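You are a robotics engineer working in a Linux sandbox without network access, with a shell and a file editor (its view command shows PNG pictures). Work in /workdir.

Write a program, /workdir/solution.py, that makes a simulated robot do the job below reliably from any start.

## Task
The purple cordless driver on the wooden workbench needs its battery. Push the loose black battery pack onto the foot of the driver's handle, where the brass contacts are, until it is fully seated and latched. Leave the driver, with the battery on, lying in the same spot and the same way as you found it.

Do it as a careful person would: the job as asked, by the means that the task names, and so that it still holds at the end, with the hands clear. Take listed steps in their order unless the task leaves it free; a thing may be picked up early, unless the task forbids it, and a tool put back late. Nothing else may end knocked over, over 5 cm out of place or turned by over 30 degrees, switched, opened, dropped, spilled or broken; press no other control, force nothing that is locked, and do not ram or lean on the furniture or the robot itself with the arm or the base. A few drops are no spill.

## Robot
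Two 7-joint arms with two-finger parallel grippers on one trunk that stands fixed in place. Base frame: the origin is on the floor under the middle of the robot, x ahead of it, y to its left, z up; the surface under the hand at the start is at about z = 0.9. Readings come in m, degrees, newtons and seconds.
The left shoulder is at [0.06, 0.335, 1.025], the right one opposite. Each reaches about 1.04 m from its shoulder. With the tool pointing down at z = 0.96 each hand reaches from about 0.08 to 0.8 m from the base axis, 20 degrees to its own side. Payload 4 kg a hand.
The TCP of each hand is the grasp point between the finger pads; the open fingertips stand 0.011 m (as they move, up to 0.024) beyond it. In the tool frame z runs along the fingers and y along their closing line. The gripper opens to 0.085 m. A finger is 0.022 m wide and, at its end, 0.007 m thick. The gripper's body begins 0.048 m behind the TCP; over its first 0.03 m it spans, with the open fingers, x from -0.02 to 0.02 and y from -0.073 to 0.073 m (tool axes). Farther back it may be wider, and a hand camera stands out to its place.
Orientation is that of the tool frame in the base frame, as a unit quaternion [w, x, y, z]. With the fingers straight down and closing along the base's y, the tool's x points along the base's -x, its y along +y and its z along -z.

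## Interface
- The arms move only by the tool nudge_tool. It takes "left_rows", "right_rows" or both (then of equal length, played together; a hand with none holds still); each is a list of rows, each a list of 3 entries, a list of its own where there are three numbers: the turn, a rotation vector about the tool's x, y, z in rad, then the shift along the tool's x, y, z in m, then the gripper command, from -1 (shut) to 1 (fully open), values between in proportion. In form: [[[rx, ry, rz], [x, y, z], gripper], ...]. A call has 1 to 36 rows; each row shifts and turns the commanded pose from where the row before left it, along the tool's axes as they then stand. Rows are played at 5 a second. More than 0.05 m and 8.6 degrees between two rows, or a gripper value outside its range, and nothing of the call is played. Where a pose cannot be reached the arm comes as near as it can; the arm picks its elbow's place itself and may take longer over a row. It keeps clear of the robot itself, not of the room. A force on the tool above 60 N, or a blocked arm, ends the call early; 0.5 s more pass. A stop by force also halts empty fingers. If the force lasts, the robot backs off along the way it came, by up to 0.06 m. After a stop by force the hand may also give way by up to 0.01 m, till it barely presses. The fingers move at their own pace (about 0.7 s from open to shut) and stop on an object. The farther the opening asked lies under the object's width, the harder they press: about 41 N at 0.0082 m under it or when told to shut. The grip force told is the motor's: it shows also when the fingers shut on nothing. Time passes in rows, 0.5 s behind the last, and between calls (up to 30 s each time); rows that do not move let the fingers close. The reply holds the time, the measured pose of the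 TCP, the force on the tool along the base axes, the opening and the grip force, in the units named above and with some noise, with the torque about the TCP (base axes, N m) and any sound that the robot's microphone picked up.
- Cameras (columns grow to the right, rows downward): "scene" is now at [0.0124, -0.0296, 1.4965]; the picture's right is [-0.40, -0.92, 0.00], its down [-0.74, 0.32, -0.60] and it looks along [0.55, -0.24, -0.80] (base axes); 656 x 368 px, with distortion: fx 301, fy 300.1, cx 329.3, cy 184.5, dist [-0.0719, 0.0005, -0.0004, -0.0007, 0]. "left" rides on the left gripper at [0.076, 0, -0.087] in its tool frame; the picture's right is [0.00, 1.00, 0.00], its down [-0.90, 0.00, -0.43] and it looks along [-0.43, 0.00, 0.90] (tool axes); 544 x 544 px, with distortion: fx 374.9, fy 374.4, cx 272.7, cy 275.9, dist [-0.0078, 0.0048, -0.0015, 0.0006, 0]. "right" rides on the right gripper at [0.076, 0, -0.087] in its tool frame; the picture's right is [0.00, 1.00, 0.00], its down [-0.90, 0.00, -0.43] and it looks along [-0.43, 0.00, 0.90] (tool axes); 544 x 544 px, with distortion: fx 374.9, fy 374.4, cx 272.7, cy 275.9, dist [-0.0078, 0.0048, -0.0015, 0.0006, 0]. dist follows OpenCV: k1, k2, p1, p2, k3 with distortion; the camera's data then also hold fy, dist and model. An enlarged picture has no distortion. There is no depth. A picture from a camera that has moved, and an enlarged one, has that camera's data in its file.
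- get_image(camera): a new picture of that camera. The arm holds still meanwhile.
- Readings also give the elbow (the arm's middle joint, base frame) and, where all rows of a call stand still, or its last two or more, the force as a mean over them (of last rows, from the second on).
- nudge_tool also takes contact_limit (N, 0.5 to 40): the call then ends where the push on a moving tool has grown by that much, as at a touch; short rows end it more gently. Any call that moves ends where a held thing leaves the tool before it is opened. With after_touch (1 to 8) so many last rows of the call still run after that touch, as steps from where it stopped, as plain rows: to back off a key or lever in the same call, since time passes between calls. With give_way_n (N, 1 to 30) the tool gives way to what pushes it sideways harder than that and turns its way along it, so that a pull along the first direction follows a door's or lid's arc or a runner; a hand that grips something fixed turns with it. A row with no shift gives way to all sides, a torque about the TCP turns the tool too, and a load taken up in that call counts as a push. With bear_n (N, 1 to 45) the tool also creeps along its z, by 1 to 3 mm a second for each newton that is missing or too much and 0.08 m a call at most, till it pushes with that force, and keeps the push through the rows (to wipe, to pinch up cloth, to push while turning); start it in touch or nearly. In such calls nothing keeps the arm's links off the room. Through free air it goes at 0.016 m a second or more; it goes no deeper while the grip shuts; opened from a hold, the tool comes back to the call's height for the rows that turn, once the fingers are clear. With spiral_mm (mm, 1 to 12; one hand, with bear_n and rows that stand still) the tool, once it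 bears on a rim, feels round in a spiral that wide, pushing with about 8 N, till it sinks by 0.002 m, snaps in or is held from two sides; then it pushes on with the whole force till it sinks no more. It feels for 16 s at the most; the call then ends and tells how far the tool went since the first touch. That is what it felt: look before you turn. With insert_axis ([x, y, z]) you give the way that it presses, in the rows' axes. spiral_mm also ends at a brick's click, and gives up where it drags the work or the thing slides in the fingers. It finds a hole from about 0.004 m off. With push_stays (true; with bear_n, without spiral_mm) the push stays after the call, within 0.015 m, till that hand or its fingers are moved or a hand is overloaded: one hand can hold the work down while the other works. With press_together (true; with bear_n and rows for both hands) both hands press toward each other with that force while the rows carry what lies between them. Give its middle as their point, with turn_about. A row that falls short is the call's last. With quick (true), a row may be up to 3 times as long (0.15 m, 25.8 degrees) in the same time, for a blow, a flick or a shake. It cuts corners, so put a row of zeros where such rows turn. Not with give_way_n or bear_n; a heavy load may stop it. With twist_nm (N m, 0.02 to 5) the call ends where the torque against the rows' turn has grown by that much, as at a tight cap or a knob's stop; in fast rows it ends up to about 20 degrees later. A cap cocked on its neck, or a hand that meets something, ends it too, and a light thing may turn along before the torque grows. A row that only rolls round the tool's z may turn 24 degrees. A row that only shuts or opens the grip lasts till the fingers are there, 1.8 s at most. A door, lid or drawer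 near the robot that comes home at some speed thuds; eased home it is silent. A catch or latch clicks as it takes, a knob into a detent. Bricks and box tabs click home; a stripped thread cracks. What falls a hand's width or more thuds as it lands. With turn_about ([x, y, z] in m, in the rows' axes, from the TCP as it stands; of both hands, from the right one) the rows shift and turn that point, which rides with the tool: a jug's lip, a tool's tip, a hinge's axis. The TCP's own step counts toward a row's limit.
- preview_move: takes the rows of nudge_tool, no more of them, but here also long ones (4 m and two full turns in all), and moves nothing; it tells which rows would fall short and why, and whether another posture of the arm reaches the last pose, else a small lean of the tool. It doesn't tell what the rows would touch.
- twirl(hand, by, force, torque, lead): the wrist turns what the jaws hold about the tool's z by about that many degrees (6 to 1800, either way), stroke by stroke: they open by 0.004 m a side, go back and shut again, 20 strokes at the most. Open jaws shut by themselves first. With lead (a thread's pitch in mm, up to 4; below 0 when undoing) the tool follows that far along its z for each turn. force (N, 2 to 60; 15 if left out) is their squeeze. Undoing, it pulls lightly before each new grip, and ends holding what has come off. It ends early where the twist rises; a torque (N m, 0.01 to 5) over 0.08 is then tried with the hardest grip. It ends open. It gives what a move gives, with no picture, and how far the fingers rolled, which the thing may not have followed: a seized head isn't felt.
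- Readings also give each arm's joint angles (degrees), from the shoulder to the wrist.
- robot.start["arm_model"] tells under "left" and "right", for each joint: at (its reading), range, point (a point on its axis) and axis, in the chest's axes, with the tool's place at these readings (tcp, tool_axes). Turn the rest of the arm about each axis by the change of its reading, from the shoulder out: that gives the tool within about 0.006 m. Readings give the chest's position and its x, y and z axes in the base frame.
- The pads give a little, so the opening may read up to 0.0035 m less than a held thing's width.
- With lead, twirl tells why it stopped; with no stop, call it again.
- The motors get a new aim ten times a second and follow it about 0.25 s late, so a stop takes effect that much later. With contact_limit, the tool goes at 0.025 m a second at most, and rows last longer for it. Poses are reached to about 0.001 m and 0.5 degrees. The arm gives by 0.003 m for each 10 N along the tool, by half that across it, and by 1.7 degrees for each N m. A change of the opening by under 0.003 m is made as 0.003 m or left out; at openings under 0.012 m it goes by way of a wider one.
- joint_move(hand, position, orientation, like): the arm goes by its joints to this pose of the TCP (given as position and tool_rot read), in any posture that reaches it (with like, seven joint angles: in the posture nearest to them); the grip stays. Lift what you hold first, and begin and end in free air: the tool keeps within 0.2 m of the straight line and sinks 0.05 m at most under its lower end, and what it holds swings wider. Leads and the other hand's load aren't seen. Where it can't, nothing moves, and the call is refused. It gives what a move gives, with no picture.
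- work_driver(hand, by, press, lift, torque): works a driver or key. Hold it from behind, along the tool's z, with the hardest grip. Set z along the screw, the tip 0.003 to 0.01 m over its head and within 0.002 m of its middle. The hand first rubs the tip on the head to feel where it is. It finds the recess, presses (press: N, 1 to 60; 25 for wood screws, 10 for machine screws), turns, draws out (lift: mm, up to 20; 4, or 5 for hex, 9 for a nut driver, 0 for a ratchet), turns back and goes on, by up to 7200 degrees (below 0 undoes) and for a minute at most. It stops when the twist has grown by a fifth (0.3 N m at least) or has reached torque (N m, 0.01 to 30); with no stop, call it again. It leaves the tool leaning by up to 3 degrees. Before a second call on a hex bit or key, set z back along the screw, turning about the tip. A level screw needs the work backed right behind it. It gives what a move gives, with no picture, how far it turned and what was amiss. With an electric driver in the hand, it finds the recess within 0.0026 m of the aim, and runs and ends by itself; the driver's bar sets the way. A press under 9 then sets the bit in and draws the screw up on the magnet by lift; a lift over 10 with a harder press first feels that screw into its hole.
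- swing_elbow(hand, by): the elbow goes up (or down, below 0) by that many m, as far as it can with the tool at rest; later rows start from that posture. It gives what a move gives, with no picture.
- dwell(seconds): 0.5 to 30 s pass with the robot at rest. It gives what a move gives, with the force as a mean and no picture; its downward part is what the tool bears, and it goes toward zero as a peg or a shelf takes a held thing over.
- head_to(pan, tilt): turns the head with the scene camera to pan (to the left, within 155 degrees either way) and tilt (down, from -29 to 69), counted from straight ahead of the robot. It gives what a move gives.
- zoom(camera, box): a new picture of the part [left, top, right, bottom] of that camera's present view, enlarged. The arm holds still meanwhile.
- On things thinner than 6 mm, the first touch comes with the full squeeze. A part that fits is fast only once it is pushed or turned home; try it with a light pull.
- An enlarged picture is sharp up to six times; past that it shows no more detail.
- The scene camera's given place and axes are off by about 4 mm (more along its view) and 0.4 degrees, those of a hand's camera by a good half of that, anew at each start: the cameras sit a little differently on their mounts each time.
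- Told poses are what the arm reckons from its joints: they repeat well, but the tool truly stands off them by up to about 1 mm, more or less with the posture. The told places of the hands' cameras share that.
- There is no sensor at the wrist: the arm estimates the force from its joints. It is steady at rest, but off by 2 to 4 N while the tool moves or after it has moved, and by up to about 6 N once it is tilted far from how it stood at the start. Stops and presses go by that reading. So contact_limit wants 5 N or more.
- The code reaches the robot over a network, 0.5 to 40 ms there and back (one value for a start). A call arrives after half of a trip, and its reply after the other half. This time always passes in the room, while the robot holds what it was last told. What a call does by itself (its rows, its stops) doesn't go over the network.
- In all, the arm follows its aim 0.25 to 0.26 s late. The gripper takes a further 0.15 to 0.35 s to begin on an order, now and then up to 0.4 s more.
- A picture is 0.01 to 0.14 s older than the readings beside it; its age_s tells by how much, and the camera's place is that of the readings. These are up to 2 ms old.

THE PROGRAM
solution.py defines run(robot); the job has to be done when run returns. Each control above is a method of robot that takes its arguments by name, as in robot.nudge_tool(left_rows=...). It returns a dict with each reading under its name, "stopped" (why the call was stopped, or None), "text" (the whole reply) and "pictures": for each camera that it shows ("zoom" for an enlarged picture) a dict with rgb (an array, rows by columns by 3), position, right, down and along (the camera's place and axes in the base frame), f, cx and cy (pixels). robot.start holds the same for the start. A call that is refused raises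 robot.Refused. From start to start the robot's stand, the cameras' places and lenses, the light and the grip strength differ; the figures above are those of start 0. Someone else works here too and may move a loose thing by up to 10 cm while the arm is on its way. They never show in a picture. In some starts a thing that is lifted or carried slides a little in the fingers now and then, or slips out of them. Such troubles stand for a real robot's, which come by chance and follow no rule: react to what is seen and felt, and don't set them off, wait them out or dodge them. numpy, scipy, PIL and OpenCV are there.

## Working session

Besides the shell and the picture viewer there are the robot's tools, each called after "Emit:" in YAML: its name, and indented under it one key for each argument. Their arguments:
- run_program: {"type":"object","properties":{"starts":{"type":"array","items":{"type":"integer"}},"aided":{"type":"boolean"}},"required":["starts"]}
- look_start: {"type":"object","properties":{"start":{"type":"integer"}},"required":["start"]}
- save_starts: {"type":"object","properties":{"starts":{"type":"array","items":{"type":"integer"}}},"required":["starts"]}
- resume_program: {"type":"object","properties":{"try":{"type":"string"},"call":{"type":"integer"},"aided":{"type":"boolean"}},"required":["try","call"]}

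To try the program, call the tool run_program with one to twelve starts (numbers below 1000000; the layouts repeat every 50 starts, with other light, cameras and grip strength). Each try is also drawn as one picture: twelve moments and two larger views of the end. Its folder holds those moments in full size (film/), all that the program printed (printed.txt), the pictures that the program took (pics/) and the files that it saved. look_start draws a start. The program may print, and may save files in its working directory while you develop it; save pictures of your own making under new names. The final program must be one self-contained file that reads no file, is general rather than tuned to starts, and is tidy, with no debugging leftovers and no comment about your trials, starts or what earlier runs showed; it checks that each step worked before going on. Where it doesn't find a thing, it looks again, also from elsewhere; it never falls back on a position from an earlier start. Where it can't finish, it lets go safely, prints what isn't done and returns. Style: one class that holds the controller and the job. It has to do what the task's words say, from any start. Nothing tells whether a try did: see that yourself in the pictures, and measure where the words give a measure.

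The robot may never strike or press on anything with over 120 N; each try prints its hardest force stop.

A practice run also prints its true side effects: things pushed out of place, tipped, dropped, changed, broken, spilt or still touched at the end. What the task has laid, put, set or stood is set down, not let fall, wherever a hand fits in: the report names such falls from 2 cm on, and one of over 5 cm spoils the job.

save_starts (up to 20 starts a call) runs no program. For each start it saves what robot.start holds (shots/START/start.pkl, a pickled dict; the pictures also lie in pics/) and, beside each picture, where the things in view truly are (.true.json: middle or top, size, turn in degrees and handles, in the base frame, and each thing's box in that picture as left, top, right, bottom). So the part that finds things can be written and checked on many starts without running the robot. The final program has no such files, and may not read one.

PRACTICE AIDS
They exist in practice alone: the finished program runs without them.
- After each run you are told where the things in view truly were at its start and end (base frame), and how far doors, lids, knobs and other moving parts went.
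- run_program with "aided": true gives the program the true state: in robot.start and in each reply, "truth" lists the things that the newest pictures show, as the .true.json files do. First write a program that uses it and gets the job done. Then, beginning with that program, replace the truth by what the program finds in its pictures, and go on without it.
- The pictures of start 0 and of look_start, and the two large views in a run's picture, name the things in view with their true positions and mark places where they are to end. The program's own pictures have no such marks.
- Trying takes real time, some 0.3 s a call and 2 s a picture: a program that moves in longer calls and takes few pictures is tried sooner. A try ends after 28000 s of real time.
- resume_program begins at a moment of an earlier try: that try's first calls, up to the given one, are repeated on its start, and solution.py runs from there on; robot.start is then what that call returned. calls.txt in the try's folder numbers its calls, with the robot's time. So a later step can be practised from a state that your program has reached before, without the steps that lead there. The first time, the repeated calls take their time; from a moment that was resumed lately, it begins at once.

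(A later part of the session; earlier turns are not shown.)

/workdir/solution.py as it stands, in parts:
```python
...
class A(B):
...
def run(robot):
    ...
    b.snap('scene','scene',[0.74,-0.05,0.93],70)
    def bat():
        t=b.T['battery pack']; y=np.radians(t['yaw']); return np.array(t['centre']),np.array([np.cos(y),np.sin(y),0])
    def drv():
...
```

Emit:
run_program:
  starts: [0,1,2,3,4]
  aided: true

```text
start 0: the program crashed; ended at 8 s after 5 calls; force stops 0; side effects: none; picture: runs/010_start0/film.png
truly, at the start (base frame, m): cordless driver middle [0.592, -0.079, 0.928], turned -135.0 degrees; weathered deck board middle [0.339, -0.368, 0.911], turned -137.0 degrees; paint brush middle [0.46, -0.403, 0.908], turned 49.0 degrees; driver trigger middle [0.626, -0.059, 0.928], slid to -0.0 (shut 0.0, open 0.007)
truly, at the end (base frame, m): cordless driver middle [0.592, -0.079, 0.928], turned -135.0 degrees; weathered deck board middle [0.339, -0.368, 0.911], turned -137.0 degrees; paint brush middle [0.46, -0.403, 0.908], turned 49.0 degrees; tin of deck wax middle [0.304, -0.643, 0.925], turned -135.0 degrees; print key middle [0.486, -0.667, 0.989], slid to -0.0 (shut 0.0, open 0.004); word dial middle [0.562, -0.64, 0.995], turned to 0.0 degrees (shut 0.0, open 140.0); heat gun switch middle [0.724, -0.386, 0.981], turned to -0.0 degrees (shut 0.0, open 56.0); tag printer middle [0.521, -0.635, 0.948], turned -135.0 degrees; heat gun middle [0.772, -0.414, 0.935], turned 35.0 degrees; driver trigger middle [0.626, -0.059, 0.928], slid to -0.0 (shut 0.0, open 0.007)
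truly, parts that move: driver trigger slides from 0 (shut) to 7 (open) mm: -0 at the start, -0 to -0 on the way, -0 at the end; print key slides from 0 (shut) to 4 (open) mm: -0 at the start, -0 to -0 on the way, -0 at the end; word dial turns from 0 (shut) to 140 (open) degrees: 0 at the start, 0 to 0 on the way, 0 at the end; heat gun switch turns from 0 (shut) to 56 (open) degrees: -0 at the start, -0 to -0 on the way, -0 at the end
3.3 left [0.4  0.35 1.15] e1.6 None gap 0.0853 q [-15, 4, -13, 84, 1, 92, 93] []
6.8 right [ 0.36 -0.33  1.15] e1.0 None gap 0.0853 q [12, -2, 11, 90, 0, 93, 73] []
      scene cordless driver [0.592, -0.079, 0.928] -135.0 90
Traceback (most recent call last):
  File "solution.py", line 102, in run
    G,R=plan()
        ~~~~^^
  File "solution.py", line 97, in plan
    Bt,bx=bat(); G=Bt+0.008*UP-0.012*bx
          ~~~^^
  File "solution.py", line 93, in bat
    t=b.T['battery pack']; y=np.radians(t['yaw']); return np.array(t['centre']),np.array([np.cos(y),np.sin(y),0])
      ~~~^^^^^^^^^^^^^^^^
KeyError: 'battery pack'

start 1: the program crashed; ended at 8 s after 5 calls; force stops 0; side effects: none; picture: runs/010_start1/film.png
truly, at the start (base frame, m): cordless driver middle [0.663, -0.08, 0.928], turned -135.0 degrees; weathered deck board middle [0.41, -0.368, 0.911], turned -137.0 degrees; paint brush middle [0.53, -0.403, 0.908], turned 49.0 degrees; driver trigger middle [0.697, -0.059, 0.928], slid to -0.0 (shut 0.0, open 0.007)
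truly, at the end (base frame, m): cordless driver middle [0.663, -0.08, 0.928], turned -135.0 degrees; weathered deck board middle [0.41, -0.368, 0.911], turned -137.0 degrees; paint brush middle [0.53, -0.403, 0.908], turned 49.0 degrees; tin of deck wax middle [0.375, -0.644, 0.925], turned -135.0 degrees; vice jaw middle [0.056, -0.551, 0.97], slid to -0.0 (shut 0.0, open 0.08); print key middle [0.556, -0.667, 0.989], slid to -0.0 (shut 0.0, open 0.004); vice screw bar middle [0.003, -0.498, 0.946], turned to -0.0 degrees (shut 0.0, open 200.0)
truly, parts that move: driver trigger slides from 0 (shut) to 7 (open) mm: -0 at the start, -0 to -0 on the way, -0 at the end; vice jaw slides from 0 (shut) to 80 (open) mm: -0 at the start, -0 to -0 on the way, -0 at the end; print key slides from 0 (shut) to 4 (open) mm: -0 at the start, -0 to -0 on the way, -0 at the end; word dial turns from 0 (shut) to 140 (open) degrees: 0 at the start, 0 to 0 on the way, 0 at the end; vice screw bar turns from 0 (shut) to 200 (open) degrees: -0 at the start, -0 to -0 on the way, -0 at the end
3.2 left [0.4  0.35 1.15] e0.6 None gap 0.0851 q [-18, 4, -15, 83, 1, 92, 92] []
6.7 right [ 0.36 -0.33  1.15] e0.2 None gap 0.0851 q [14, -2, 14, 90, 0, 93, 73] []
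      scene cordless driver [0.663, -0.08, 0.928] -135.0 90
Traceback (most recent call last):
  File "solution.py", line 102, in run
    G,R=plan()
        ~~~~^^
  File "solution.py", line 97, in plan
    Bt,bx=bat(); G=Bt+0.008*UP-0.012*bx
          ~~~^^
  File "solution.py", line 93, in bat
    t=b.T['battery pack']; y=np.radians(t['yaw']); return np.array(t['centre']),np.array([np.cos(y),np.sin(y),0])
      ~~~^^^^^^^^^^^^^^^^
KeyError: 'battery pack'

start 2: the program crashed; ended at 8 s after 5 calls; force stops 0; side effects: none; picture: runs/010_start2/film.png
truly, at the start (base frame, m): cordless driver middle [0.663, -0.15, 0.928], turned -135.0 degrees; weathered deck board middle [0.41, -0.438, 0.911], turned -137.0 degrees; paint brush middle [0.53, -0.474, 0.908], turned 49.0 degrees; driver trigger middle [0.697, -0.13, 0.928], slid to -0.0 (shut 0.0, open 0.007); direction switch middle [0.771, -0.178, 0.934], turned to 0.0 degrees (shut 0.0, open 56.0)
truly, at the end (base frame, m): cordless driver middle [0.663, -0.15, 0.928], turned -135.0 degrees; weathered deck board middle [0.41, -0.438, 0.911], turned -137.0 degrees; paint brush middle [0.53, -0.474, 0.908], turned 49.0 degrees; tin of deck wax middle [0.375, -0.714, 0.925], turned -135.0 degrees; driver trigger middle [0.697, -0.13, 0.928], slid to -0.0 (shut 0.0, open 0.007)
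truly, parts that move: driver trigger slides from 0 (shut) to 7 (open) mm: -0 at the start, -0 to -0 on the way, -0 at the end; direction switch turns from 0 (shut) to 56 (open) degrees: 0 at the start, 0 to 0 on the way, 0 at the end
3.1 left [0.4  0.35 1.15] e0.9 None gap 0.0853 q [9, 3, 14, 84, -1, 93, 95] []
6.7 right [ 0.36 -0.33  1.15] e0.7 None gap 0.0853 q [-47, -1, -44, 88, -1, 92, 75] []
      scene cordless driver [0.663, -0.15, 0.928] -135.0 90
Traceback (most recent call last):
  File "solution.py", line 102, in run
    G,R=plan()
        ~~~~^^
  File "solution.py", line 97, in plan
    Bt,bx=bat(); G=Bt+0.008*UP-0.012*bx
          ~~~^^
  File "solution.py", line 93, in bat
    t=b.T['battery pack']; y=np.radians(t['yaw']); return np.array(t['centre']),np.array([np.cos(y),np.sin(y),0])
      ~~~^^^^^^^^^^^^^^^^
KeyError: 'battery pack'

start 3: the program crashed; ended at 8 s after 5 calls; force stops 0; side effects: none; picture: runs/010_start3/film.png
truly, at the start (base frame, m): cordless driver middle [0.592, -0.15, 0.928], turned -135.0 degrees; driver trigger middle [0.626, -0.13, 0.928], slid to -0.0 (shut 0.0, open 0.007); weathered deck board middle [0.339, -0.438, 0.911], turned -137.0 degrees; battery pack middle [0.813, 0.035, 0.921], turned 45.0 degrees; paint brush middle [0.46, -0.474, 0.908], turned 49.0 degrees; direction switch middle [0.701, -0.178, 0.934], turned to 0.0 degrees (shut 0.0, open 56.0)
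truly, at the end (base frame, m): cordless driver middle [0.592, -0.15, 0.928], turned -135.0 degrees; weathered deck board middle [0.339, -0.438, 0.911], turned -137.0 degrees; paint brush middle [0.46, -0.474, 0.908], turned 49.0 degrees; driver trigger middle [0.626, -0.13, 0.928], slid to -0.0 (shut 0.0, open 0.007); heat gun switch middle [0.724, -0.457, 0.981], turned to -0.0 degrees (shut 0.0, open 56.0); direction switch middle [0.701, -0.178, 0.934], turned to 0.0 degrees (shut 0.0, open 56.0)
truly, parts that move: driver trigger slides from 0 (shut) to 7 (open) mm: -0 at the start, -0 to -0 on the way, -0 at the end; direction switch turns from 0 (shut) to 56 (open) degrees: 0 at the start, 0 to 0 on the way, 0 at the end; heat gun switch turns from 0 (shut) to 56 (open) degrees: -0 at the start, -0 to -0 on the way, -0 at the end
3.2 left [0.4  0.35 1.15] e1.0 None gap 0.0851 q [-13, 4, -10, 83, 0, 93, 93] []
6.7 right [ 0.36 -0.33  1.15] e0.4 None gap 0.0851 q [17, -2, 16, 90, 0, 93, 73] []
      scene cordless driver [0.592, -0.15, 0.928] -135.0 90
Traceback (most recent call last):
  File "solution.py", line 102, in run
    G,R=plan()
        ~~~~^^
  File "solution.py", line 97, in plan
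    Bt,bx=bat(); G=Bt+0.008*UP-0.012*bx
          ~~~^^
  File "solution.py", line 93, in bat
    t=b.T['battery pack']; y=np.radians(t['yaw']); return np.array(t['centre']),np.array([np.cos(y),np.sin(y),0])
      ~~~^^^^^^^^^^^^^^^^
KeyError: 'battery pack'

start 4: the program crashed; ended at 8 s after 5 calls; force stops 0; side effects: none; picture: runs/010_start4/film.png
truly, at the start (base frame, m): cordless driver middle [0.627, -0.115, 0.928], turned -135.0 degrees; weathered deck board middle [0.375, -0.403, 0.911], turned -137.0 degrees; driver trigger middle [0.661, -0.094, 0.928], slid to -0.0 (shut 0.0, open 0.007); paint brush middle [0.495, -0.439, 0.908], turned 49.0 degrees; direction switch middle [0.736, -0.142, 0.934], turned to 0.0 degrees (shut 0.0, open 56.0)
truly, at the end (base frame, m): cordless driver middle [0.627, -0.115, 0.928], turned -135.0 degrees; weathered deck board middle [0.375, -0.403, 0.911], turned -137.0 degrees; paint brush middle [0.495, -0.439, 0.908], turned 49.0 degrees; tin of deck wax middle [0.339, -0.679, 0.925], turned -135.0 degrees; print key middle [0.521, -0.702, 0.989], slid to -0.0 (shut 0.0, open 0.004); driver trigger middle [0.661, -0.094, 0.928], slid to -0.0 (shut 0.0, open 0.007); heat gun switch middle [0.76, -0.422, 0.981], turned to -0.0 degrees (shut 0.0, open 56.0); word dial middle [0.597, -0.675, 0.995], turned to 0.0 degrees (shut 0.0, open 140.0)
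truly, parts that move: driver trigger slides from 0 (shut) to 7 (open) mm: -0 at the start, -0 to -0 on the way, -0 at the end; direction switch turns from 0 (shut) to 56 (open) degrees: 0 at the start, 0 to 0 on the way, 0 at the end; print key slides from 0 (shut) to 4 (open) mm: -0 at the start, -0 to -0 on the way, -0 at the end; word dial turns from 0 (shut) to 140 (open) degrees: 0 at the start, 0 to 0 on the way, 0 at the end; heat gun switch turns from 0 (shut) to 56 (open) degrees: -0 at the start, -0 to -0 on the way, -0 at the end
3.2 left [0.4  0.35 1.15] e0.6 None gap 0.0851 q [12, 3, 17, 84, -1, 93, 95] []
6.7 right [ 0.36 -0.33  1.15] e0.8 None gap 0.0851 q [-29, -1, -27, 88, -1, 93, 75] []
      scene cordless driver [0.627, -0.115, 0.928] -135.0 90
Traceback (most recent call last):
  File "solution.py", line 102, in run
    G,R=plan()
        ~~~~^^
  File "solution.py", line 97, in plan
    Bt,bx=bat(); G=Bt+0.008*UP-0.012*bx
          ~~~^^
  File "solution.py", line 93, in bat
    t=b.T['battery pack']; y=np.radians(t['yaw']); return np.array(t['centre']),np.array([np.cos(y),np.sin(y),0])
      ~~~^^^^^^^^^^^^^^^^
KeyError: 'battery pack'
```

```bash
cd /workdir; python3 - <<'EOF'
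s=open('solution.py').read()
s=s.replace("    def bat():\n","    b.T.setdefault('battery pack',dict(centre=np.array(b.T['cordless driver']['centre'])+[0.221,0.185,-0.007],yaw=45))\n    def bat():\n")
s+="""
_run=run
def run(robot):
    import io,contextlib,traceback
    f=open('log.txt','w')
    with contextlib.redirect_stdout(f):
        try: _run(robot)
        except Exception: print(traceback.format_exc())
    f.close()
    print(''.join(l for l in open('log.txt') if 'RESULT' in l or 'Error' in l))
"""
open('solution.py','w').write(s)
open('dev/aided1.py','w').write(s)
EOF
```

```text
(no output)
```

Emit:
run_program:
  starts: [1,2]
  aided: true

```text
start 1: the program ran to its end; ended at 58 s after 57 calls; force stops 0; side effects: driver is still touched; battery is still touched; picture: runs/011_start1/film.png
truly, at the start (base frame, m): cordless driver middle [0.663, -0.08, 0.928], turned -135.0 degrees; weathered deck board middle [0.41, -0.368, 0.911], turned -137.0 degrees; paint brush middle [0.53, -0.403, 0.908], turned 49.0 degrees; driver trigger middle [0.697, -0.059, 0.928], slid to -0.0 (shut 0.0, open 0.007)
truly, at the end (base frame, m): cordless driver middle [0.663, -0.083, 0.939], turned -135.0 degrees; battery pack middle [0.632, 0.035, 0.962], turned 45.0 degrees; driver trigger middle [0.697, -0.062, 0.937], slid to -0.0 (shut 0.0, open 0.007); direction switch middle [0.771, -0.109, 0.924], turned to 0.1 degrees (shut 0.0, open 56.0); scaled return nozzle middle [1.025, 0.063, 0.914], turned 45.0 degrees; ultrasonic bath timer knob middle [1.027, -0.127, 0.932], turned to 0.0 degrees (shut 0.0, open 270.0); heat gun cord middle [0.913, -0.326, 0.91]; paint brush middle [0.53, -0.403, 0.908], turned 49.0 degrees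; heat gun middle [0.842, -0.415, 0.935], turned 35.0 degrees; weathered deck board middle [0.41, -0.368, 0.911], turned -137.0 degrees
truly, parts that move: driver trigger slides from 0 (shut) to 7 (open) mm: -0 at the start, -0 to -0 on the way, -0 at the end; vice jaw slides from 0 (shut) to 80 (open) mm: -0 at the start, -0 to -0 on the way, -0 at the end; print key slides from 0 (shut) to 4 (open) mm: -0 at the start, -0 to -0 on the way, -0 at the end; word dial turns from 0 (shut) to 140 (open) degrees: 0 at the start, 0 to 0 on the way, 0 at the end; vice screw bar turns from 0 (shut) to 200 (open) degrees: -0 at the start, -0 to -0 on the way, -0 at the end; direction switch turns from 0 (shut) to 56 (open) degrees: 0 at the start, 0 to 0.1 on the way, 0.1 at the end; ultrasonic bath timer knob turns from 0 (shut) to 270 (open) degrees: 0 at the start, 0 to 0 on the way, 0 at the end; ultrasonic bath power button slides from 0 (shut) to 2 (open) mm: -0 at the start, -0 to -0 on the way, -0 at the end
RESULT False -34.34969377324362

start 2: the program ran to its end; ended at 58 s after 57 calls; force stops 0; side effects: driver is still touched; battery is still touched; picture: runs/011_start2/film.png
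truly, at the start (base frame, m): cordless driver middle [0.663, -0.15, 0.928], turned -135.0 degrees; weathered deck board middle [0.41, -0.438, 0.911], turned -137.0 degrees; paint brush middle [0.53, -0.474, 0.908], turned 49.0 degrees; driver trigger middle [0.697, -0.13, 0.928], slid to -0.0 (shut 0.0, open 0.007); direction switch middle [0.771, -0.178, 0.934], turned to 0.0 degrees (shut 0.0, open 56.0)
truly, at the end (base frame, m): cordless driver middle [0.649, -0.15, 0.941], turned -135.0 degrees; battery pack middle [0.624, -0.024, 0.956], turned 45.0 degrees; driver trigger middle [0.683, -0.129, 0.939], slid to -0.0 (shut 0.0, open 0.007); direction switch middle [0.757, -0.175, 0.923], turned to 0.1 degrees (shut 0.0, open 56.0); scaled return nozzle middle [1.025, -0.007, 0.914], turned 45.0 degrees; ultrasonic bath timer knob middle [1.027, -0.198, 0.932], turned to 0.0 degrees (shut 0.0, open 270.0); heat gun switch middle [0.795, -0.457, 0.981], turned to -0.0 degrees (shut 0.0, open 56.0); heat gun cord middle [0.913, -0.397, 0.91]; paint brush middle [0.53, -0.474, 0.908], turned 49.0 degrees; heat gun middle [0.842, -0.485, 0.935], turned 35.0 degrees; weathered deck board middle [0.41, -0.438, 0.911], turned -137.0 degrees
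truly, parts that move: driver trigger slides from 0 (shut) to 7 (open) mm: -0 at the start, -0 to -0 on the way, -0 at the end; direction switch turns from 0 (shut) to 56 (open) degrees: 0 at the start, 0 to 0.1 on the way, 0.1 at the end; ultrasonic bath timer knob turns from 0 (shut) to 270 (open) degrees: 0 at the start, 0 to 0 on the way, 0 at the end; ultrasonic bath power button slides from 0 (shut) to 2 (open) mm: -0 at the start, -0 to -0 on the way, -0 at the end; heat gun switch turns from 0 (shut) to 56 (open) degrees: -0 at the start, -0 to -0 on the way, -0 at the end
RESULT False -39.732520766768005
```

```bash
cd /workdir; cat runs/011_start2/log.txt
```

```text
3.3 left [0.4  0.35 1.15] e1.0 None gap 0.0853 q [9, 3, 14, 84, -1, 93, 95] []
6.8 right [ 0.36 -0.33  1.15] e0.3 None gap 0.0853 q [-47, -1, -44, 88, -1, 92, 76] []
      scene cordless driver [0.663, -0.15, 0.928] -135.0 90
tilt 45.0
12.3 right [ 0.821 -0.028  1.047] e4.0 None gap 0.0853 q [0, 52, -37, 49, 11, 44, 26] []
      bat_far battery pack [0.884, 0.035, 0.921] 45.0 0
      bat_far cordless driver [0.663, -0.15, 0.928] -135.0 90
tilt 45.0
13.9 right [ 0.843 -0.006  0.98 ] e1.5 None gap 0.0853 q [3, 59, -37, 47, 15, 39, 24] []
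      bat_near battery pack [0.884, 0.035, 0.921] 45.0 0
      bat_near cordless driver [0.663, -0.15, 0.928] -135.0 90
tilt 45.0
16.4 right [0.876 0.027 0.929] e1.6 None gap 0.0853 q [8, 69, -36, 34, 15, 41, 26] []
18.1 right [0.876 0.027 0.929] e2.6 None gap 0.06 q [9, 69, -36, 33, 15, 42, 26] []
      bat_held battery pack [0.883, 0.036, 0.921] 45.0 0
      bat_held cordless driver [0.663, -0.15, 0.928] -135.0 90
19.6 right [0.875 0.027 1.006] e2.7 None gap 0.06 q [11, 66, -36, 23, 14, 53, 26] []
22.3 right [ 0.578 -0.136  1.003] e1.6 None gap 0.06 q [-36, 29, -59, 112, 6, 13, 30] []
25.8 right [ 0.557 -0.115  0.993] e0.9 None gap 0.06 q [68, 39, 27, 138, -44, -64, 71] []
      bat_stage battery pack [0.574, -0.113, 0.99] 45.0 76
      bat_stage cordless driver [0.663, -0.15, 0.928] -135.0 90
phi 25.0 0.7399649464100658
29.5 left [ 0.644 -0.038  1.057] e1.7 None gap 0.0684 q [35, 37, 12, 58, -17, 62, 23] []
      drv_far battery pack [0.574, -0.113, 0.99] 45.0 75
      drv_far cordless driver [0.663, -0.15, 0.928] -135.0 90
phi 25.0 0.7399649464100658
30.8 left [ 0.667 -0.061  0.989] e6.3 None gap 0.0687 q [35, 43, 12, 59, -19, 56, 25] []
      drv_near battery pack [0.574, -0.115, 0.987] 45.0 75
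      drv_near cordless driver [0.663, -0.15, 0.928] -135.0 90
phi 25.0 0.7399649464100658
32.8 left [ 0.686 -0.08   0.93 ] e6.3 None gap 0.0687 q [34, 50, 11, 56, -20, 52, 25] []
34.0 left [ 0.686 -0.08   0.93 ] e3.0 None gap 0.04 q [35, 49, 11, 58, -20, 51, 25] []
      drv_held battery pack [0.572, -0.119, 0.989] 44.0 75
      drv_held cordless driver [0.664, -0.15, 0.928] -135.0 90
35.8 left [ 0.676 -0.067  0.956] e14.1 None gap 0.04 q [35, 60, 15, 28, -16, 82, 17] []
      drv_rolled battery pack [0.572, -0.118, 0.998] 44.0 76
      drv_rolled cordless driver [0.653, -0.136, 0.933] -134.0 84
37.9 right [ 0.515 -0.081  0.966] e6.9 None gap 0.06 q [76, 44, 24, 137, -54, -64, 72] []
      foot battery pack [0.531, -0.077, 0.957] 45.0 75
      foot cordless driver [0.644, -0.143, 0.936] -135.0 83
39.8 right [ 0.592 -0.01   0.965] e0.5 None gap 0.06 q [72, 47, 26, 119, -57, -54, 83] []
      pre battery pack [0.608, -0.009, 0.962] 45.0 75
      pre cordless driver [0.644, -0.143, 0.936] -135.0 83
      pre_s battery pack [0.608, -0.009, 0.962] 45.0 75
      pre_s cordless driver [0.644, -0.143, 0.936] -135.0 83
40.8 right [ 0.603 -0.021  0.961] e2.2 None gap 0.06 q [71, 48, 26, 119, -55, -54, 81] []
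41.5 right [ 0.604 -0.022  0.96 ] e1.5 None gap 0.06 q [70, 48, 27, 119, -54, -55, 80] []
r [-0.5 -0.3  0.3] l [-0.6 -0.2  0.2] Fr [ 0.8 -1.5 -3.5] Fl [ 0.  -0.5  2.8] [-0.1 -0.3 -0.1  0.7 -0.1 -0.7  0.1] [-0.1  0.1  0.   0.   0.2 -0.1 -0.1]  
r [-1.1 -0.9  0.9] l [-1.1 -0.6  0.3] Fr [-0.8 -3.6 -6.4] Fl [0.4 0.2 6. ] [-0.1 -0.7 -0.2  1.5 -0.2 -1.4  0.2] [-0.2  0.2  0.1 -0.1  0.3 -0.2 -0.2]  
r [-1.1 -1.5  1.3] l [-0.7 -1.3  0.4] Fr [ 0.3 -4.5 -8.4] Fl [-1.2  0.5  9. ] [ 0.  -0.9 -0.2  2.  -0.2 -1.7  0.2] [-0.2  0.1  0.2  0.   0.5 -0.1  0. ]  
r [-1.4 -1.7  2.2] l [-0.5 -1.9  0.6] Fr [ 1.2 -4.3 -9.4] Fl [-2.  -1.   9.7] [ 0.  -1.3 -0.3  2.8 -0.3 -2.5  0.2] [-0.2  0.2  0.3 -0.1  0.5 -0.1  0.1]  
r [-2.3 -1.4  2.2] l [-0.1 -2.5  0.2] Fr [  0.4  -5.1 -15. ] Fl [-1.  -1.5 13.8] [ 0.  -1.7 -0.4  3.5 -0.4 -2.9  0.3] [-0.4  0.5  0.3 -0.1  0.9 -0.4 -0.2]  
r [-2.2 -1.9  2.9] l [-0.1 -3.5 -0.1] Fr [  1.1  -6.6 -16.5] Fl [-0.6 -1.4 16.6] [ 0.  -1.9 -0.4  3.8 -0.4 -3.2  0.2] [-0.5  0.5  0.3  0.   1.3 -0.7 -0.5]  
r [-2.5 -1.9  3.2] l [-0.2 -3.9 -0.4] Fr [  1.6  -5.8 -19.3] Fl [-2.1 -3.1 19.1] [ 0.1 -2.2 -0.4  4.4 -0.5 -3.7  0.3] [-0.5  0.6  0.4 -0.1  1.3 -0.7 -0.4]  
r [-2.9 -2.1  3.7] l [-0.1 -4.5 -0.3] Fr [  2.4  -7.1 -23. ] Fl [-4.  -2.6 22.7] [ 0.1 -2.3 -0.4  4.6 -0.5 -3.9  0.3] [-0.5  0.8  0.4 -0.1  1.2 -0.9 -0.5]  
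r [-3.2 -2.2  3.9] l [-0.3 -4.6 -0.2] Fr [  2.9  -7.2 -26.9] Fl [-2.9 -2.9 24.2] [ 0.  -2.3 -0.5  4.6 -0.5 -3.9  0.4] [-0.5  0.9  0.4 -0.2  1.2 -0.9 -0.5]  
r [-3.3 -1.9  4. ] l [-0.4 -4.5 -0.3] Fr [  3.5  -8.5 -30.4] Fl [-2.3 -3.7 26.9] [ 0.1 -2.6 -0.5  5.3 -0.5 -4.4  0.5] [-0.4  1.1  0.5 -0.3  1.1 -1.  -0.5]  
r [-3.3 -1.9  4.1] l [-0.4 -4.6 -0.2] Fr [  4.4  -8.3 -33. ] Fl [-4.2 -3.6 29.9] [ 0.1 -2.7 -0.5  5.5 -0.5 -4.7  0.5] [-0.4  1.1  0.5 -0.2  1.3 -1.1 -0.5]  
r [-3.7 -1.7  4.4] l [-0.7 -4.6 -0.2] Fr [  6.6  -9.3 -36.9] Fl [-4.4 -3.2 32.2] [ 0.1 -3.  -0.6  6.4 -0.5 -5.4  0.8] [-0.4  1.3  0.6 -0.4  1.1 -1.1 -0.4]  
r [-4.1 -2.3  5.8] l [-1.3 -5.1  0.9] Fr [  5.5  -8.2 -37.6] Fl [-4.1 -4.4 32.6] [ 0.1 -3.2 -0.6  6.8 -0.5 -6.   0.8] [-0.6  1.3  0.7 -0.3  1.7 -1.2 -0.6]  
r [-4.5 -2.6  7.7] l [-1.7 -5.4  2.4] Fr [  4.9  -9.3 -39. ] Fl [-3.6 -3.8 33.2] [ 0.1 -3.4 -0.6  7.2 -0.6 -6.7  0.8] [-0.9  1.4  0.7 -0.3  2.2 -1.3 -0.9]  
r [-5.1 -2.9 10.7] l [-2.6 -5.8  5.3] Fr [  3.7  -9.5 -38.3] Fl [-3.4 -4.1 33. ] [ 0.1 -3.4 -0.7  7.6 -0.6 -7.6  0.8] [-1.4  1.5  0.7 -0.2  3.  -1.4 -1.4]  
r [-5.5 -2.5 11.9] l [-3.1 -5.8  6.2] Fr [  3.5  -9.9 -38.7] Fl [-3.1 -4.  32.7] [ 0.1 -3.6 -0.7  8.1 -0.7 -8.2  0.9] [-1.5  1.7  0.8 -0.3  3.1 -1.5 -1.5]  
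r [-5.9 -2.2 14.6] l [-3.4 -6.1  9.2] Fr [  3.2  -9.1 -39.2] Fl [-2.4 -4.  33. ] [ 0.2 -3.7 -0.7  8.6 -0.7 -9.2  0.8] [-2.   1.8  0.7 -0.2  4.  -1.6 -2.2]  
r [-5.9 -2.2 15.2] l [-3.5 -6.3  9.7] Fr [  3.7  -8.3 -40.5] Fl [-2.8 -3.8 34.2] [ 0.2 -3.7 -0.7  8.6 -0.7 -9.4  0.9] [-2.1  1.9  0.8 -0.2  4.1 -1.7 -2.2]  
r [-6.5 -2.5 18.7] l [-4.  -7.  12.5] Fr [  2.4  -9.3 -39.8] Fl [-2.5 -3.7 34.3] [  0.3  -4.   -0.8   9.3  -0.6 -10.6   0.9] [-2.6  2.   0.8 -0.2  4.9 -1.9 -2.8]  
r [-6.6 -2.1 21. ] l [-4.6 -7.1 15. ] Fr [  2.4  -8.4 -39.7] Fl [-2.5 -4.5 33.9] [  0.4  -4.2  -0.8  10.2  -0.7 -11.8   1. ] [-3.   2.2  0.8 -0.1  5.5 -2.  -3.2]  
RESULT False -39.732520766768005
r [ 0.3 -0.6  6.9] l [ 0.9 -9.7 -0. ] Fr [-2.1  0.7  2.6] Fl [ 0.8 -8.8 -2.9] [ 0.  -1.8 -0.6  2.5 -0.2 -2.3  0.1] [-1.3 -0.1 -0.5 -0.1  0.6  0.1  0.3]  
      post_s battery pack [0.624, -0.024, 0.956] 45.0 76
      post_s cordless driver [0.649, -0.15, 0.941] -135.0 76
```

```bash
cd /workdir; grep -v '^      ' runs/011_start1/log.txt | cut -c1-100 | awk 'NR<20 || NR%3==0'; tail -2 runs/011_start1/log.txt; cat > dev/pk.py <<'EOF'
import sys,pickle,cv2,numpy as np
out,cols,w=sys.argv[1],int(sys.argv[2]),int(sys.argv[3])
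def ld(f):
    if f.endswith('.png'): return cv2.imread(f)
    d=pickle.load(open(f,'rb')); d=d.get('pic',d); return d['rgb'][...,::-1]
ims=[ld(f) for f in sys.argv[4:]]
ims=[cv2.resize(i,(w,int(i.shape[0]*w/i.shape[1])),interpolation=cv2.INTER_AREA) for i in ims]
rows=[]
for k in range(0,len(ims),cols):
    r=ims[k:k+cols]; h=max(i.shape[0] for i in r)
    r=[np.pad(i,((0,h-i.shape[0]),(0,0),(0,0))) for i in r]
    r+= [np.zeros((h,w,3),np.uint8)]*(cols-len(r))
    rows.append(np.hstack(r))
cv2.imwrite(out,np.vstack(rows))
EOF
R=runs/011_start1; S=runs/011_start2; python3 dev/pk.py pics/a.png 4 400 $R/bat_far.pkl $R/bat_near.pkl $R/drv_far.pkl $R/drv_near.pkl $R/foot.pkl $R/foot_z.pkl $R/pre.pkl $S/drv_rolled.pkl $R/scene.pkl $R/scene_z.pkl $R/pre_s_z.pkl $R/post_s_z.pkl
```

```text
3.2 left [0.4  0.35 1.15] e0.6 None gap 0.0851 q [-18, 4, -15, 83, 1, 92, 92] []
6.7 right [ 0.36 -0.33  1.15] e0.2 None gap 0.0851 q [14, -2, 14, 90, 0, 93, 73] []
tilt 49.0
12.3 right [0.817 0.038 1.041] e1.8 None gap 0.0851 q [22, 49, 8, 52, -41, 40, 48] []
tilt 49.0
13.8 right [0.841 0.063 0.977] e1.6 None gap 0.0851 q [22, 56, 6, 48, -41, 36, 49] []
tilt 49.0
16.4 right [0.876 0.098 0.929] e2.3 None gap 0.0851 q [24, 68, 9, 31, -40, 40, 42] []
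17.6 right [0.876 0.098 0.929] e1.2 None gap 0.064 q [24, 68, 8, 31, -40, 40, 43] []
19.1 right [0.875 0.097 1.005] e4.6 None gap 0.064 q [24, 67, 12, 20, -36, 51, 34] []
22.8 right [ 0.578 -0.066  1.003] e2.7 None gap 0.064 q [-10, 24, -34, 113, -69, 9, 94] []
25.6 right [ 0.557 -0.045  0.993] e0.7 None gap 0.0637 q [30, 44, -32, 130, -49, -89, 101] []
phi 25.0 0.7066204794001402
29.2 left [0.644 0.032 1.057] e1.0 None gap 0.0685 q [15, 33, -14, 66, -1, 59, 20] []
phi 25.0 0.7066204794001402
30.6 left [0.667 0.009 0.989] e5.5 None gap 0.0685 q [16, 39, -13, 67, 0, 51, 20] []
phi 25.0 0.7066204794001402
32.6 left [ 0.686 -0.01   0.93 ] e4.8 None gap 0.0688 q [19, 46, -12, 64, 0, 48, 18] []
33.8 left [ 0.686 -0.01   0.93 ] e0.7 None gap 0.04 q [19, 45, -12, 66, 1, 45, 18] []
36.7 right [ 0.523 -0.029  0.971] e0.9 None gap 0.0608 q [36, 48, -33, 131, -54, -96, 98] []
41.4 right [0.611 0.032 0.965] e3.2 None gap 0.0608 q [33, 52, -30, 112, -48, -83, 110] []
r [0.4 0.8 0.8] l [ 0.1  0.3 -0.1] Fr [ 1.6 -0.8 -7.4] Fl [-1.4 -1.1  7.2] [-0.1 -0.2  0.   0.5  0. 
r [0.5 1.1 0.8] l [ 0.2  0.5 -0.2] Fr [  4.7  -0.9 -16.6] Fl [-2.1 -1.1 16.4] [-0.1 -0.3  0.   0.7  
r [0.4 1.  0.9] l [ 0.1  0.4 -0.3] Fr [  7.2  -1.  -24.9] Fl [-2.6 -1.  23.2] [-0.1 -0.4  0.   0.9 -
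r [-0.2 -0.2  1.9] l [-0.6 -0.4 -0.1] Fr [  8.4  -3.2 -32.5] Fl [-4.3 -0.7 28.2] [-0.3 -1.  -0.1  2.
r [-0.9 -2.4  7.1] l [-1.8 -1.7  3.6] Fr [  5.6  -3.8 -36.2] Fl [-4.3  0.5 30.7] [-0.5 -1.3 -0.1  3.
r [-1.7 -4.2 13.9] l [-3.1 -3.7  9.3] Fr [  4.7  -5.3 -35.5] Fl [-4.5  3.8 30.2] [-0.5 -1.8 -0.1  4.
RESULT False -34.34969377324362
      post_s battery pack [0.632, 0.035, 0.962] 45.0 77
      post_s cordless driver [0.663, -0.083, 0.939] -135.0 78
```

View /workdir/pics/a.png

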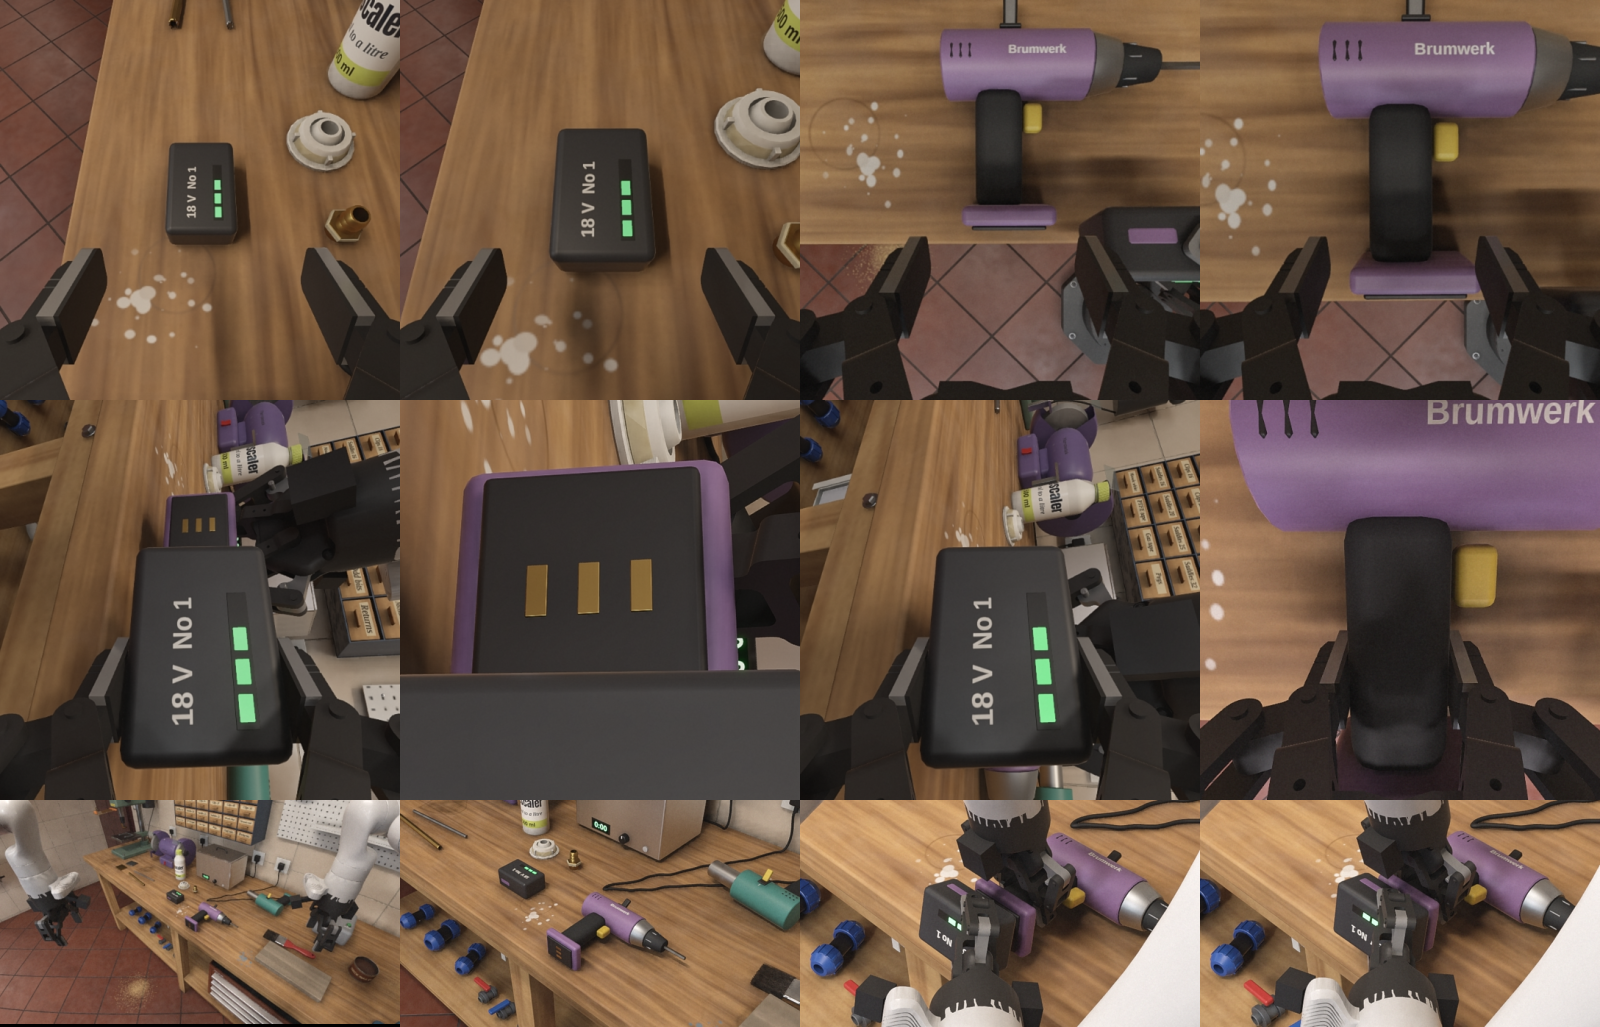

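```bash
cd /workdir; cat > dev/vis.py <<'EOF'
import itertools

import cv2
import numpy as np
from scipy.ndimage import gaussian_filter1d, map_coordinates
from scipy.optimize import least_squares
from scipy.spatial.transform import Rotation

UP = np.array([0.0, 0.0, 1.0])
BENCH_Z = 0.9


def unit(v):
    v = np.asarray(v, float)
    return v / np.linalg.norm(v)


def pose_of(point, z, x):
    """The pose at a point with the given z axis and its x axis as near to x as can be."""
    z = unit(z)
    x = unit(np.asarray(x, float) - z * np.dot(x, z))
    pose = np.eye(4)
    pose[:3] = np.column_stack([x, np.cross(z, x), z, point])
    return pose


def shift(vector):
    pose = np.eye(4)
    pose[:3, 3] = vector
    return pose


def turn(rotvec, about=(0.0, 0.0, 0.0)):
    pose = np.eye(4)
    pose[:3, :3] = Rotation.from_rotvec(rotvec).as_matrix()
    pose[:3, 3] = about - pose[:3, :3] @ about
    return pose


def place(pose, points):
    return np.asarray(points) @ pose[:3, :3].T + pose[:3, 3]


def between(a, b):
    """The shift and the rotation vector from pose a to pose b, in a's axes."""
    step = np.linalg.inv(a) @ b
    return step[:3, 3], Rotation.from_matrix(step[:3, :3]).as_rotvec()


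def project(picture, points):
    """Pixels of base-frame points in a picture."""
    rays = np.asarray(points) - picture["position"]
    depth = np.maximum(rays @ picture["along"], 1e-3)
    x, y = rays @ picture["right"] / depth, rays @ picture["down"] / depth
    k1, k2 = picture.get("dist", (0.0, 0.0))[:2]
    r2 = np.minimum(x * x + y * y, 2.0)
    gain = 1 + k1 * r2 + k2 * r2 * r2
    return np.stack([picture["f"] * x * gain + picture["cx"],
                     picture.get("fy", picture["f"]) * y * gain + picture["cy"]], axis=-1)


def contrast_maps(picture):
    """For each colour, a map that is high on it and low on what lies round it."""
    r, g, b = cv2.GaussianBlur(picture["rgb"].astype(np.float32), (0, 0), 0.8).transpose(2, 0, 1)
    return {"purple": b - g + 0.1 * r, "green": g - 0.5 * (r + b), "brass": r - b,
            "yellow": g - b, "black": 0.4 * b - r}


def outline(parts, eye, spacing):
    """Points of the parts' outlines as seen from eye, with their outward directions, all in the thing's axes."""
    points, outward, along, colours = [], [], [], []
    for colour, centre, size, radius in parts:
        centre = np.asarray(centre, float)
        core = np.maximum(np.asarray(size) / 2 - radius, 0.0)
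        for axis in range(3):
            if core[axis] < 1e-4:
                continue
            i, j = (axis + 1) % 3, (axis + 2) % 3
            count = max(3, int(2 * core[axis] / spacing))
            for si, sj in itertools.product((-1, 1), repeat=2):
                corner = centre.copy()
                corner[i] += si * core[i]
                corner[j] += sj * core[j]
                sight = (eye - corner)[[i, j]]
                slant = np.arccos(min(1.0, radius / np.linalg.norm(sight)))
                for angle in np.arctan2(sight[1], sight[0]) + np.array([-slant, slant]):
                    normal = np.zeros(3)
                    normal[[i, j]] = np.cos(angle), np.sin(angle)
                    if normal[i] * si <= 0 or normal[j] * sj <= 0:
                        continue
                    for t in ((np.arange(count) + 0.5) / count * 2 - 1) * core[axis] * 0.9:
                        points.append(corner + radius * normal + t * np.eye(3)[axis])
                        outward.append(normal)
                        along.append(np.eye(3)[axis])
                        colours.append(colour)
    return np.array(points), np.array(outward), np.array(along), np.array(colours)


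def find_edges(picture, maps, pose, parts, reach):
    """Looks across the expected outline, reach (m) to each side, for the places where the parts' colours end."""
    eye = place(np.linalg.inv(pose), picture["position"])
    points, outward, along, colours = outline(parts, eye, 0.002)
    pixels = project(picture, place(pose, points))
    tangents = project(picture, place(pose, points + 1e-4 * along)) - pixels
    tangents /= np.linalg.norm(tangents, axis=1, keepdims=True) + 1e-12
    normals = tangents[:, ::-1] * [1, -1]
    outside = project(picture, place(pose, points + 1e-4 * outward)) - pixels
    normals *= np.sign(np.sum(normals * outside, axis=1, keepdims=True))
    scale = picture["f"] / np.linalg.norm(eye - points.mean(axis=0))
    half = int(max(3, reach * scale)) + 3
    offsets = np.arange(-half, half + 1)
    grid = (pixels[:, None, None] + offsets[:, None, None] * normals[:, None, None]
            + np.arange(-2, 3)[:, None] * tangents[:, None, None])
    drop = np.zeros((len(points), len(offsets)))
    for colour in set(colours):
        mine = colours == colour
        profile = map_coordinates(maps[colour], [grid[mine, ..., 1], grid[mine, ..., 0]], order=1, mode="nearest")
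        drop[mine] = -gaussian_filter1d(profile.mean(axis=2), 1.0, axis=1, order=1)
    best = 2 + np.argmax(drop[:, 2:-2], axis=1)
    before, peak, after = (drop[np.arange(len(points)), best + k] for k in (-1, 0, 1))
    found = offsets[best] + 0.5 * (after - before) / np.maximum(2 * peak - before - after, 1e-6)
    height, width = picture["rgb"].shape[:2]
    good = ((pixels > 3) & (pixels < [width - 4, height - 4])).all(axis=1)
    good &= (peak > 1.2) & (peak >= before) & (peak >= after)
    return points[good], (pixels + found[:, None] * normals)[good], normals[good], colours[good], scale, len(points)


def fit_outline(picture, pose, parts, doubt, reaches):
    """Refines a pose to a picture. doubt: how far the pose may be off along and about its own axes (m, rad).

    Returns the pose and the share of the outline that the picture bears out."""
    maps = contrast_maps(picture)
    doubt = np.asarray(doubt, float)
    state, share = np.zeros(6), 0.0

    def posed(values):
        return pose @ shift(values[:3] * doubt[:3]) @ turn(values[3:] * doubt[3:])

    for reach in reaches:
        points, pixels, normals, _, scale, total = find_edges(picture, maps, posed(state), parts, reach)
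        if len(points) < 12:
            return pose, 0.0
        noise = max(0.6, 0.12 * reach * scale)

        def misses(values):
            return np.sum((project(picture, place(posed(values), points)) - pixels) * normals, axis=1)

        def costs(values):
            miss = misses(values) / noise
            return np.concatenate([np.sign(miss) * np.sqrt(np.log1p(miss * miss)), values])

        state = least_squares(costs, state, diff_step=None, max_nfev=25).x
        share = np.sum(np.abs(misses(state)) < max(1.5, 0.0004 * scale)) / total
    return posed(state), share
EOF
cat > dev/dbg.py <<'EOF'
import sys,pickle,numpy as np,cv2
sys.path.insert(0,'/workdir/dev')
from vis import *
np.set_printoptions(precision=4,suppress=True,linewidth=160)
def load(f):
    d=pickle.load(open(f,'rb')); return d if 'pic' in d else dict(pic=d)
def tool(last,h):
    q=last[h+'_tool_rot']; T=np.eye(4); T[:3,:3]=Rotation.from_quat([q[1],q[2],q[3],q[0]]).as_matrix(); T[:3,3]=last[h+'_position']; return T
def truth(d,n):
    for t in d['truth'] or []:
        if t['name']==n: return t
def draw(pic,pose,parts,k=1.5,reach=0.001):
    im=cv2.resize(pic['rgb'][...,::-1],None,fx=k,fy=k,interpolation=cv2.INTER_CUBIC)
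    eye=place(np.linalg.inv(pose),pic['position'])
    P=outline(parts,eye,0.002)[0]
    for u in project(pic,place(pose,P)): cv2.circle(im,tuple(np.clip(np.round((u+.5)*k-.5),-9999,9999).astype(int).tolist()),1,(0,0,255),-1)
    for u in find_edges(pic,contrast_maps(pic),pose,parts,reach)[1]: cv2.circle(im,tuple(np.round((u+.5)*k-.5).astype(int).tolist()),1,(255,255,0),-1)
    return im
def back(pic,pose,uv,ax,val):
    Ti=np.linalg.inv(pose); o=place(Ti,pic['position']); uv=np.asarray(uv,float)
    d=(pic['along']+np.multiply.outer((uv[...,0]-pic['cx'])/pic['f'],pic['right'])+np.multiply.outer((uv[...,1]-pic['cy'])/pic.get('fy',pic['f']),pic['down']))@Ti[:3,:3].T
    return o+d*((val-o[ax])/d[...,ax])[...,None]
def tile(ims,cols,name='/workdir/pics/a.png',w=None):
    w=w or max(i.shape[1] for i in ims)
    ims=[cv2.resize(i,(w,int(i.shape[0]*w/i.shape[1])),interpolation=cv2.INTER_AREA) for i in ims]; rows=[]
    for k in range(0,len(ims),cols):
        r=ims[k:k+cols]; h=max(i.shape[0] for i in r)
        r=[np.pad(i,((0,h-i.shape[0]),(0,0),(0,0))) for i in r]+[np.zeros((h,w,3),np.uint8)]*(cols-len(r)); rows.append(np.hstack(r))
    cv2.imwrite(name,np.vstack(rows))
EOF
cat > dev/cal1.py <<'EOF'
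from dbg import *
ims=[]
for f,c in (('runs/005_start3/r_bat.pkl',[0.813,0.035,0.921]),('runs/005_start3/r_bat1.pkl',[0.813,0.035,0.921]),('runs/011_start1/bat_near.pkl',[0.884,0.106,0.921]),('runs/011_start1/bat_held.pkl',[0.884,0.106,0.921]),('runs/011_start2/bat_held.pkl',[0.884,0.035,0.921]),('runs/011_start2/bat_near.pkl',[0.884,0.035,0.921])):
    pic=load(f)['pic']; T0=pose_of(c,UP,[1,1,0])
    parts=[('black',(0,0,0),(0.09,0.06,0.042),0.005)]
    T,sh=fit_outline(pic,T0,parts,[.003,.003,.003,.005,.005,.02],[.005,.002,.001,.001])
    print(f,sh,between(T0,T))
    m=(contrast_maps(pic)['green']); m=(m>0.5*m.max()).astype(np.uint8)
    n,lab=cv2.connectedComponents(m)
    for k in range(1,n):
        v,u=np.nonzero(lab==k); P=back(pic,T,np.c_[u,v],2,0.021); print('   ',P.mean(0)*1000,P.std(0)*12**.5*1000)
    ims.append(draw(pic,T,parts))
tile(ims,3,w=540)
EOF
PYTHONPATH=dev python3 dev/cal1.py
```

```text
Traceback (most recent call last):
  File "/workdir/dev/cal1.py", line 1, in <module>
    from dbg import *
  File "/workdir/dev/dbg.py", line 1, in <module>
    import sys,pickle,numpy as np,cv2
ModuleNotFoundError: No module named 'cv2'
```

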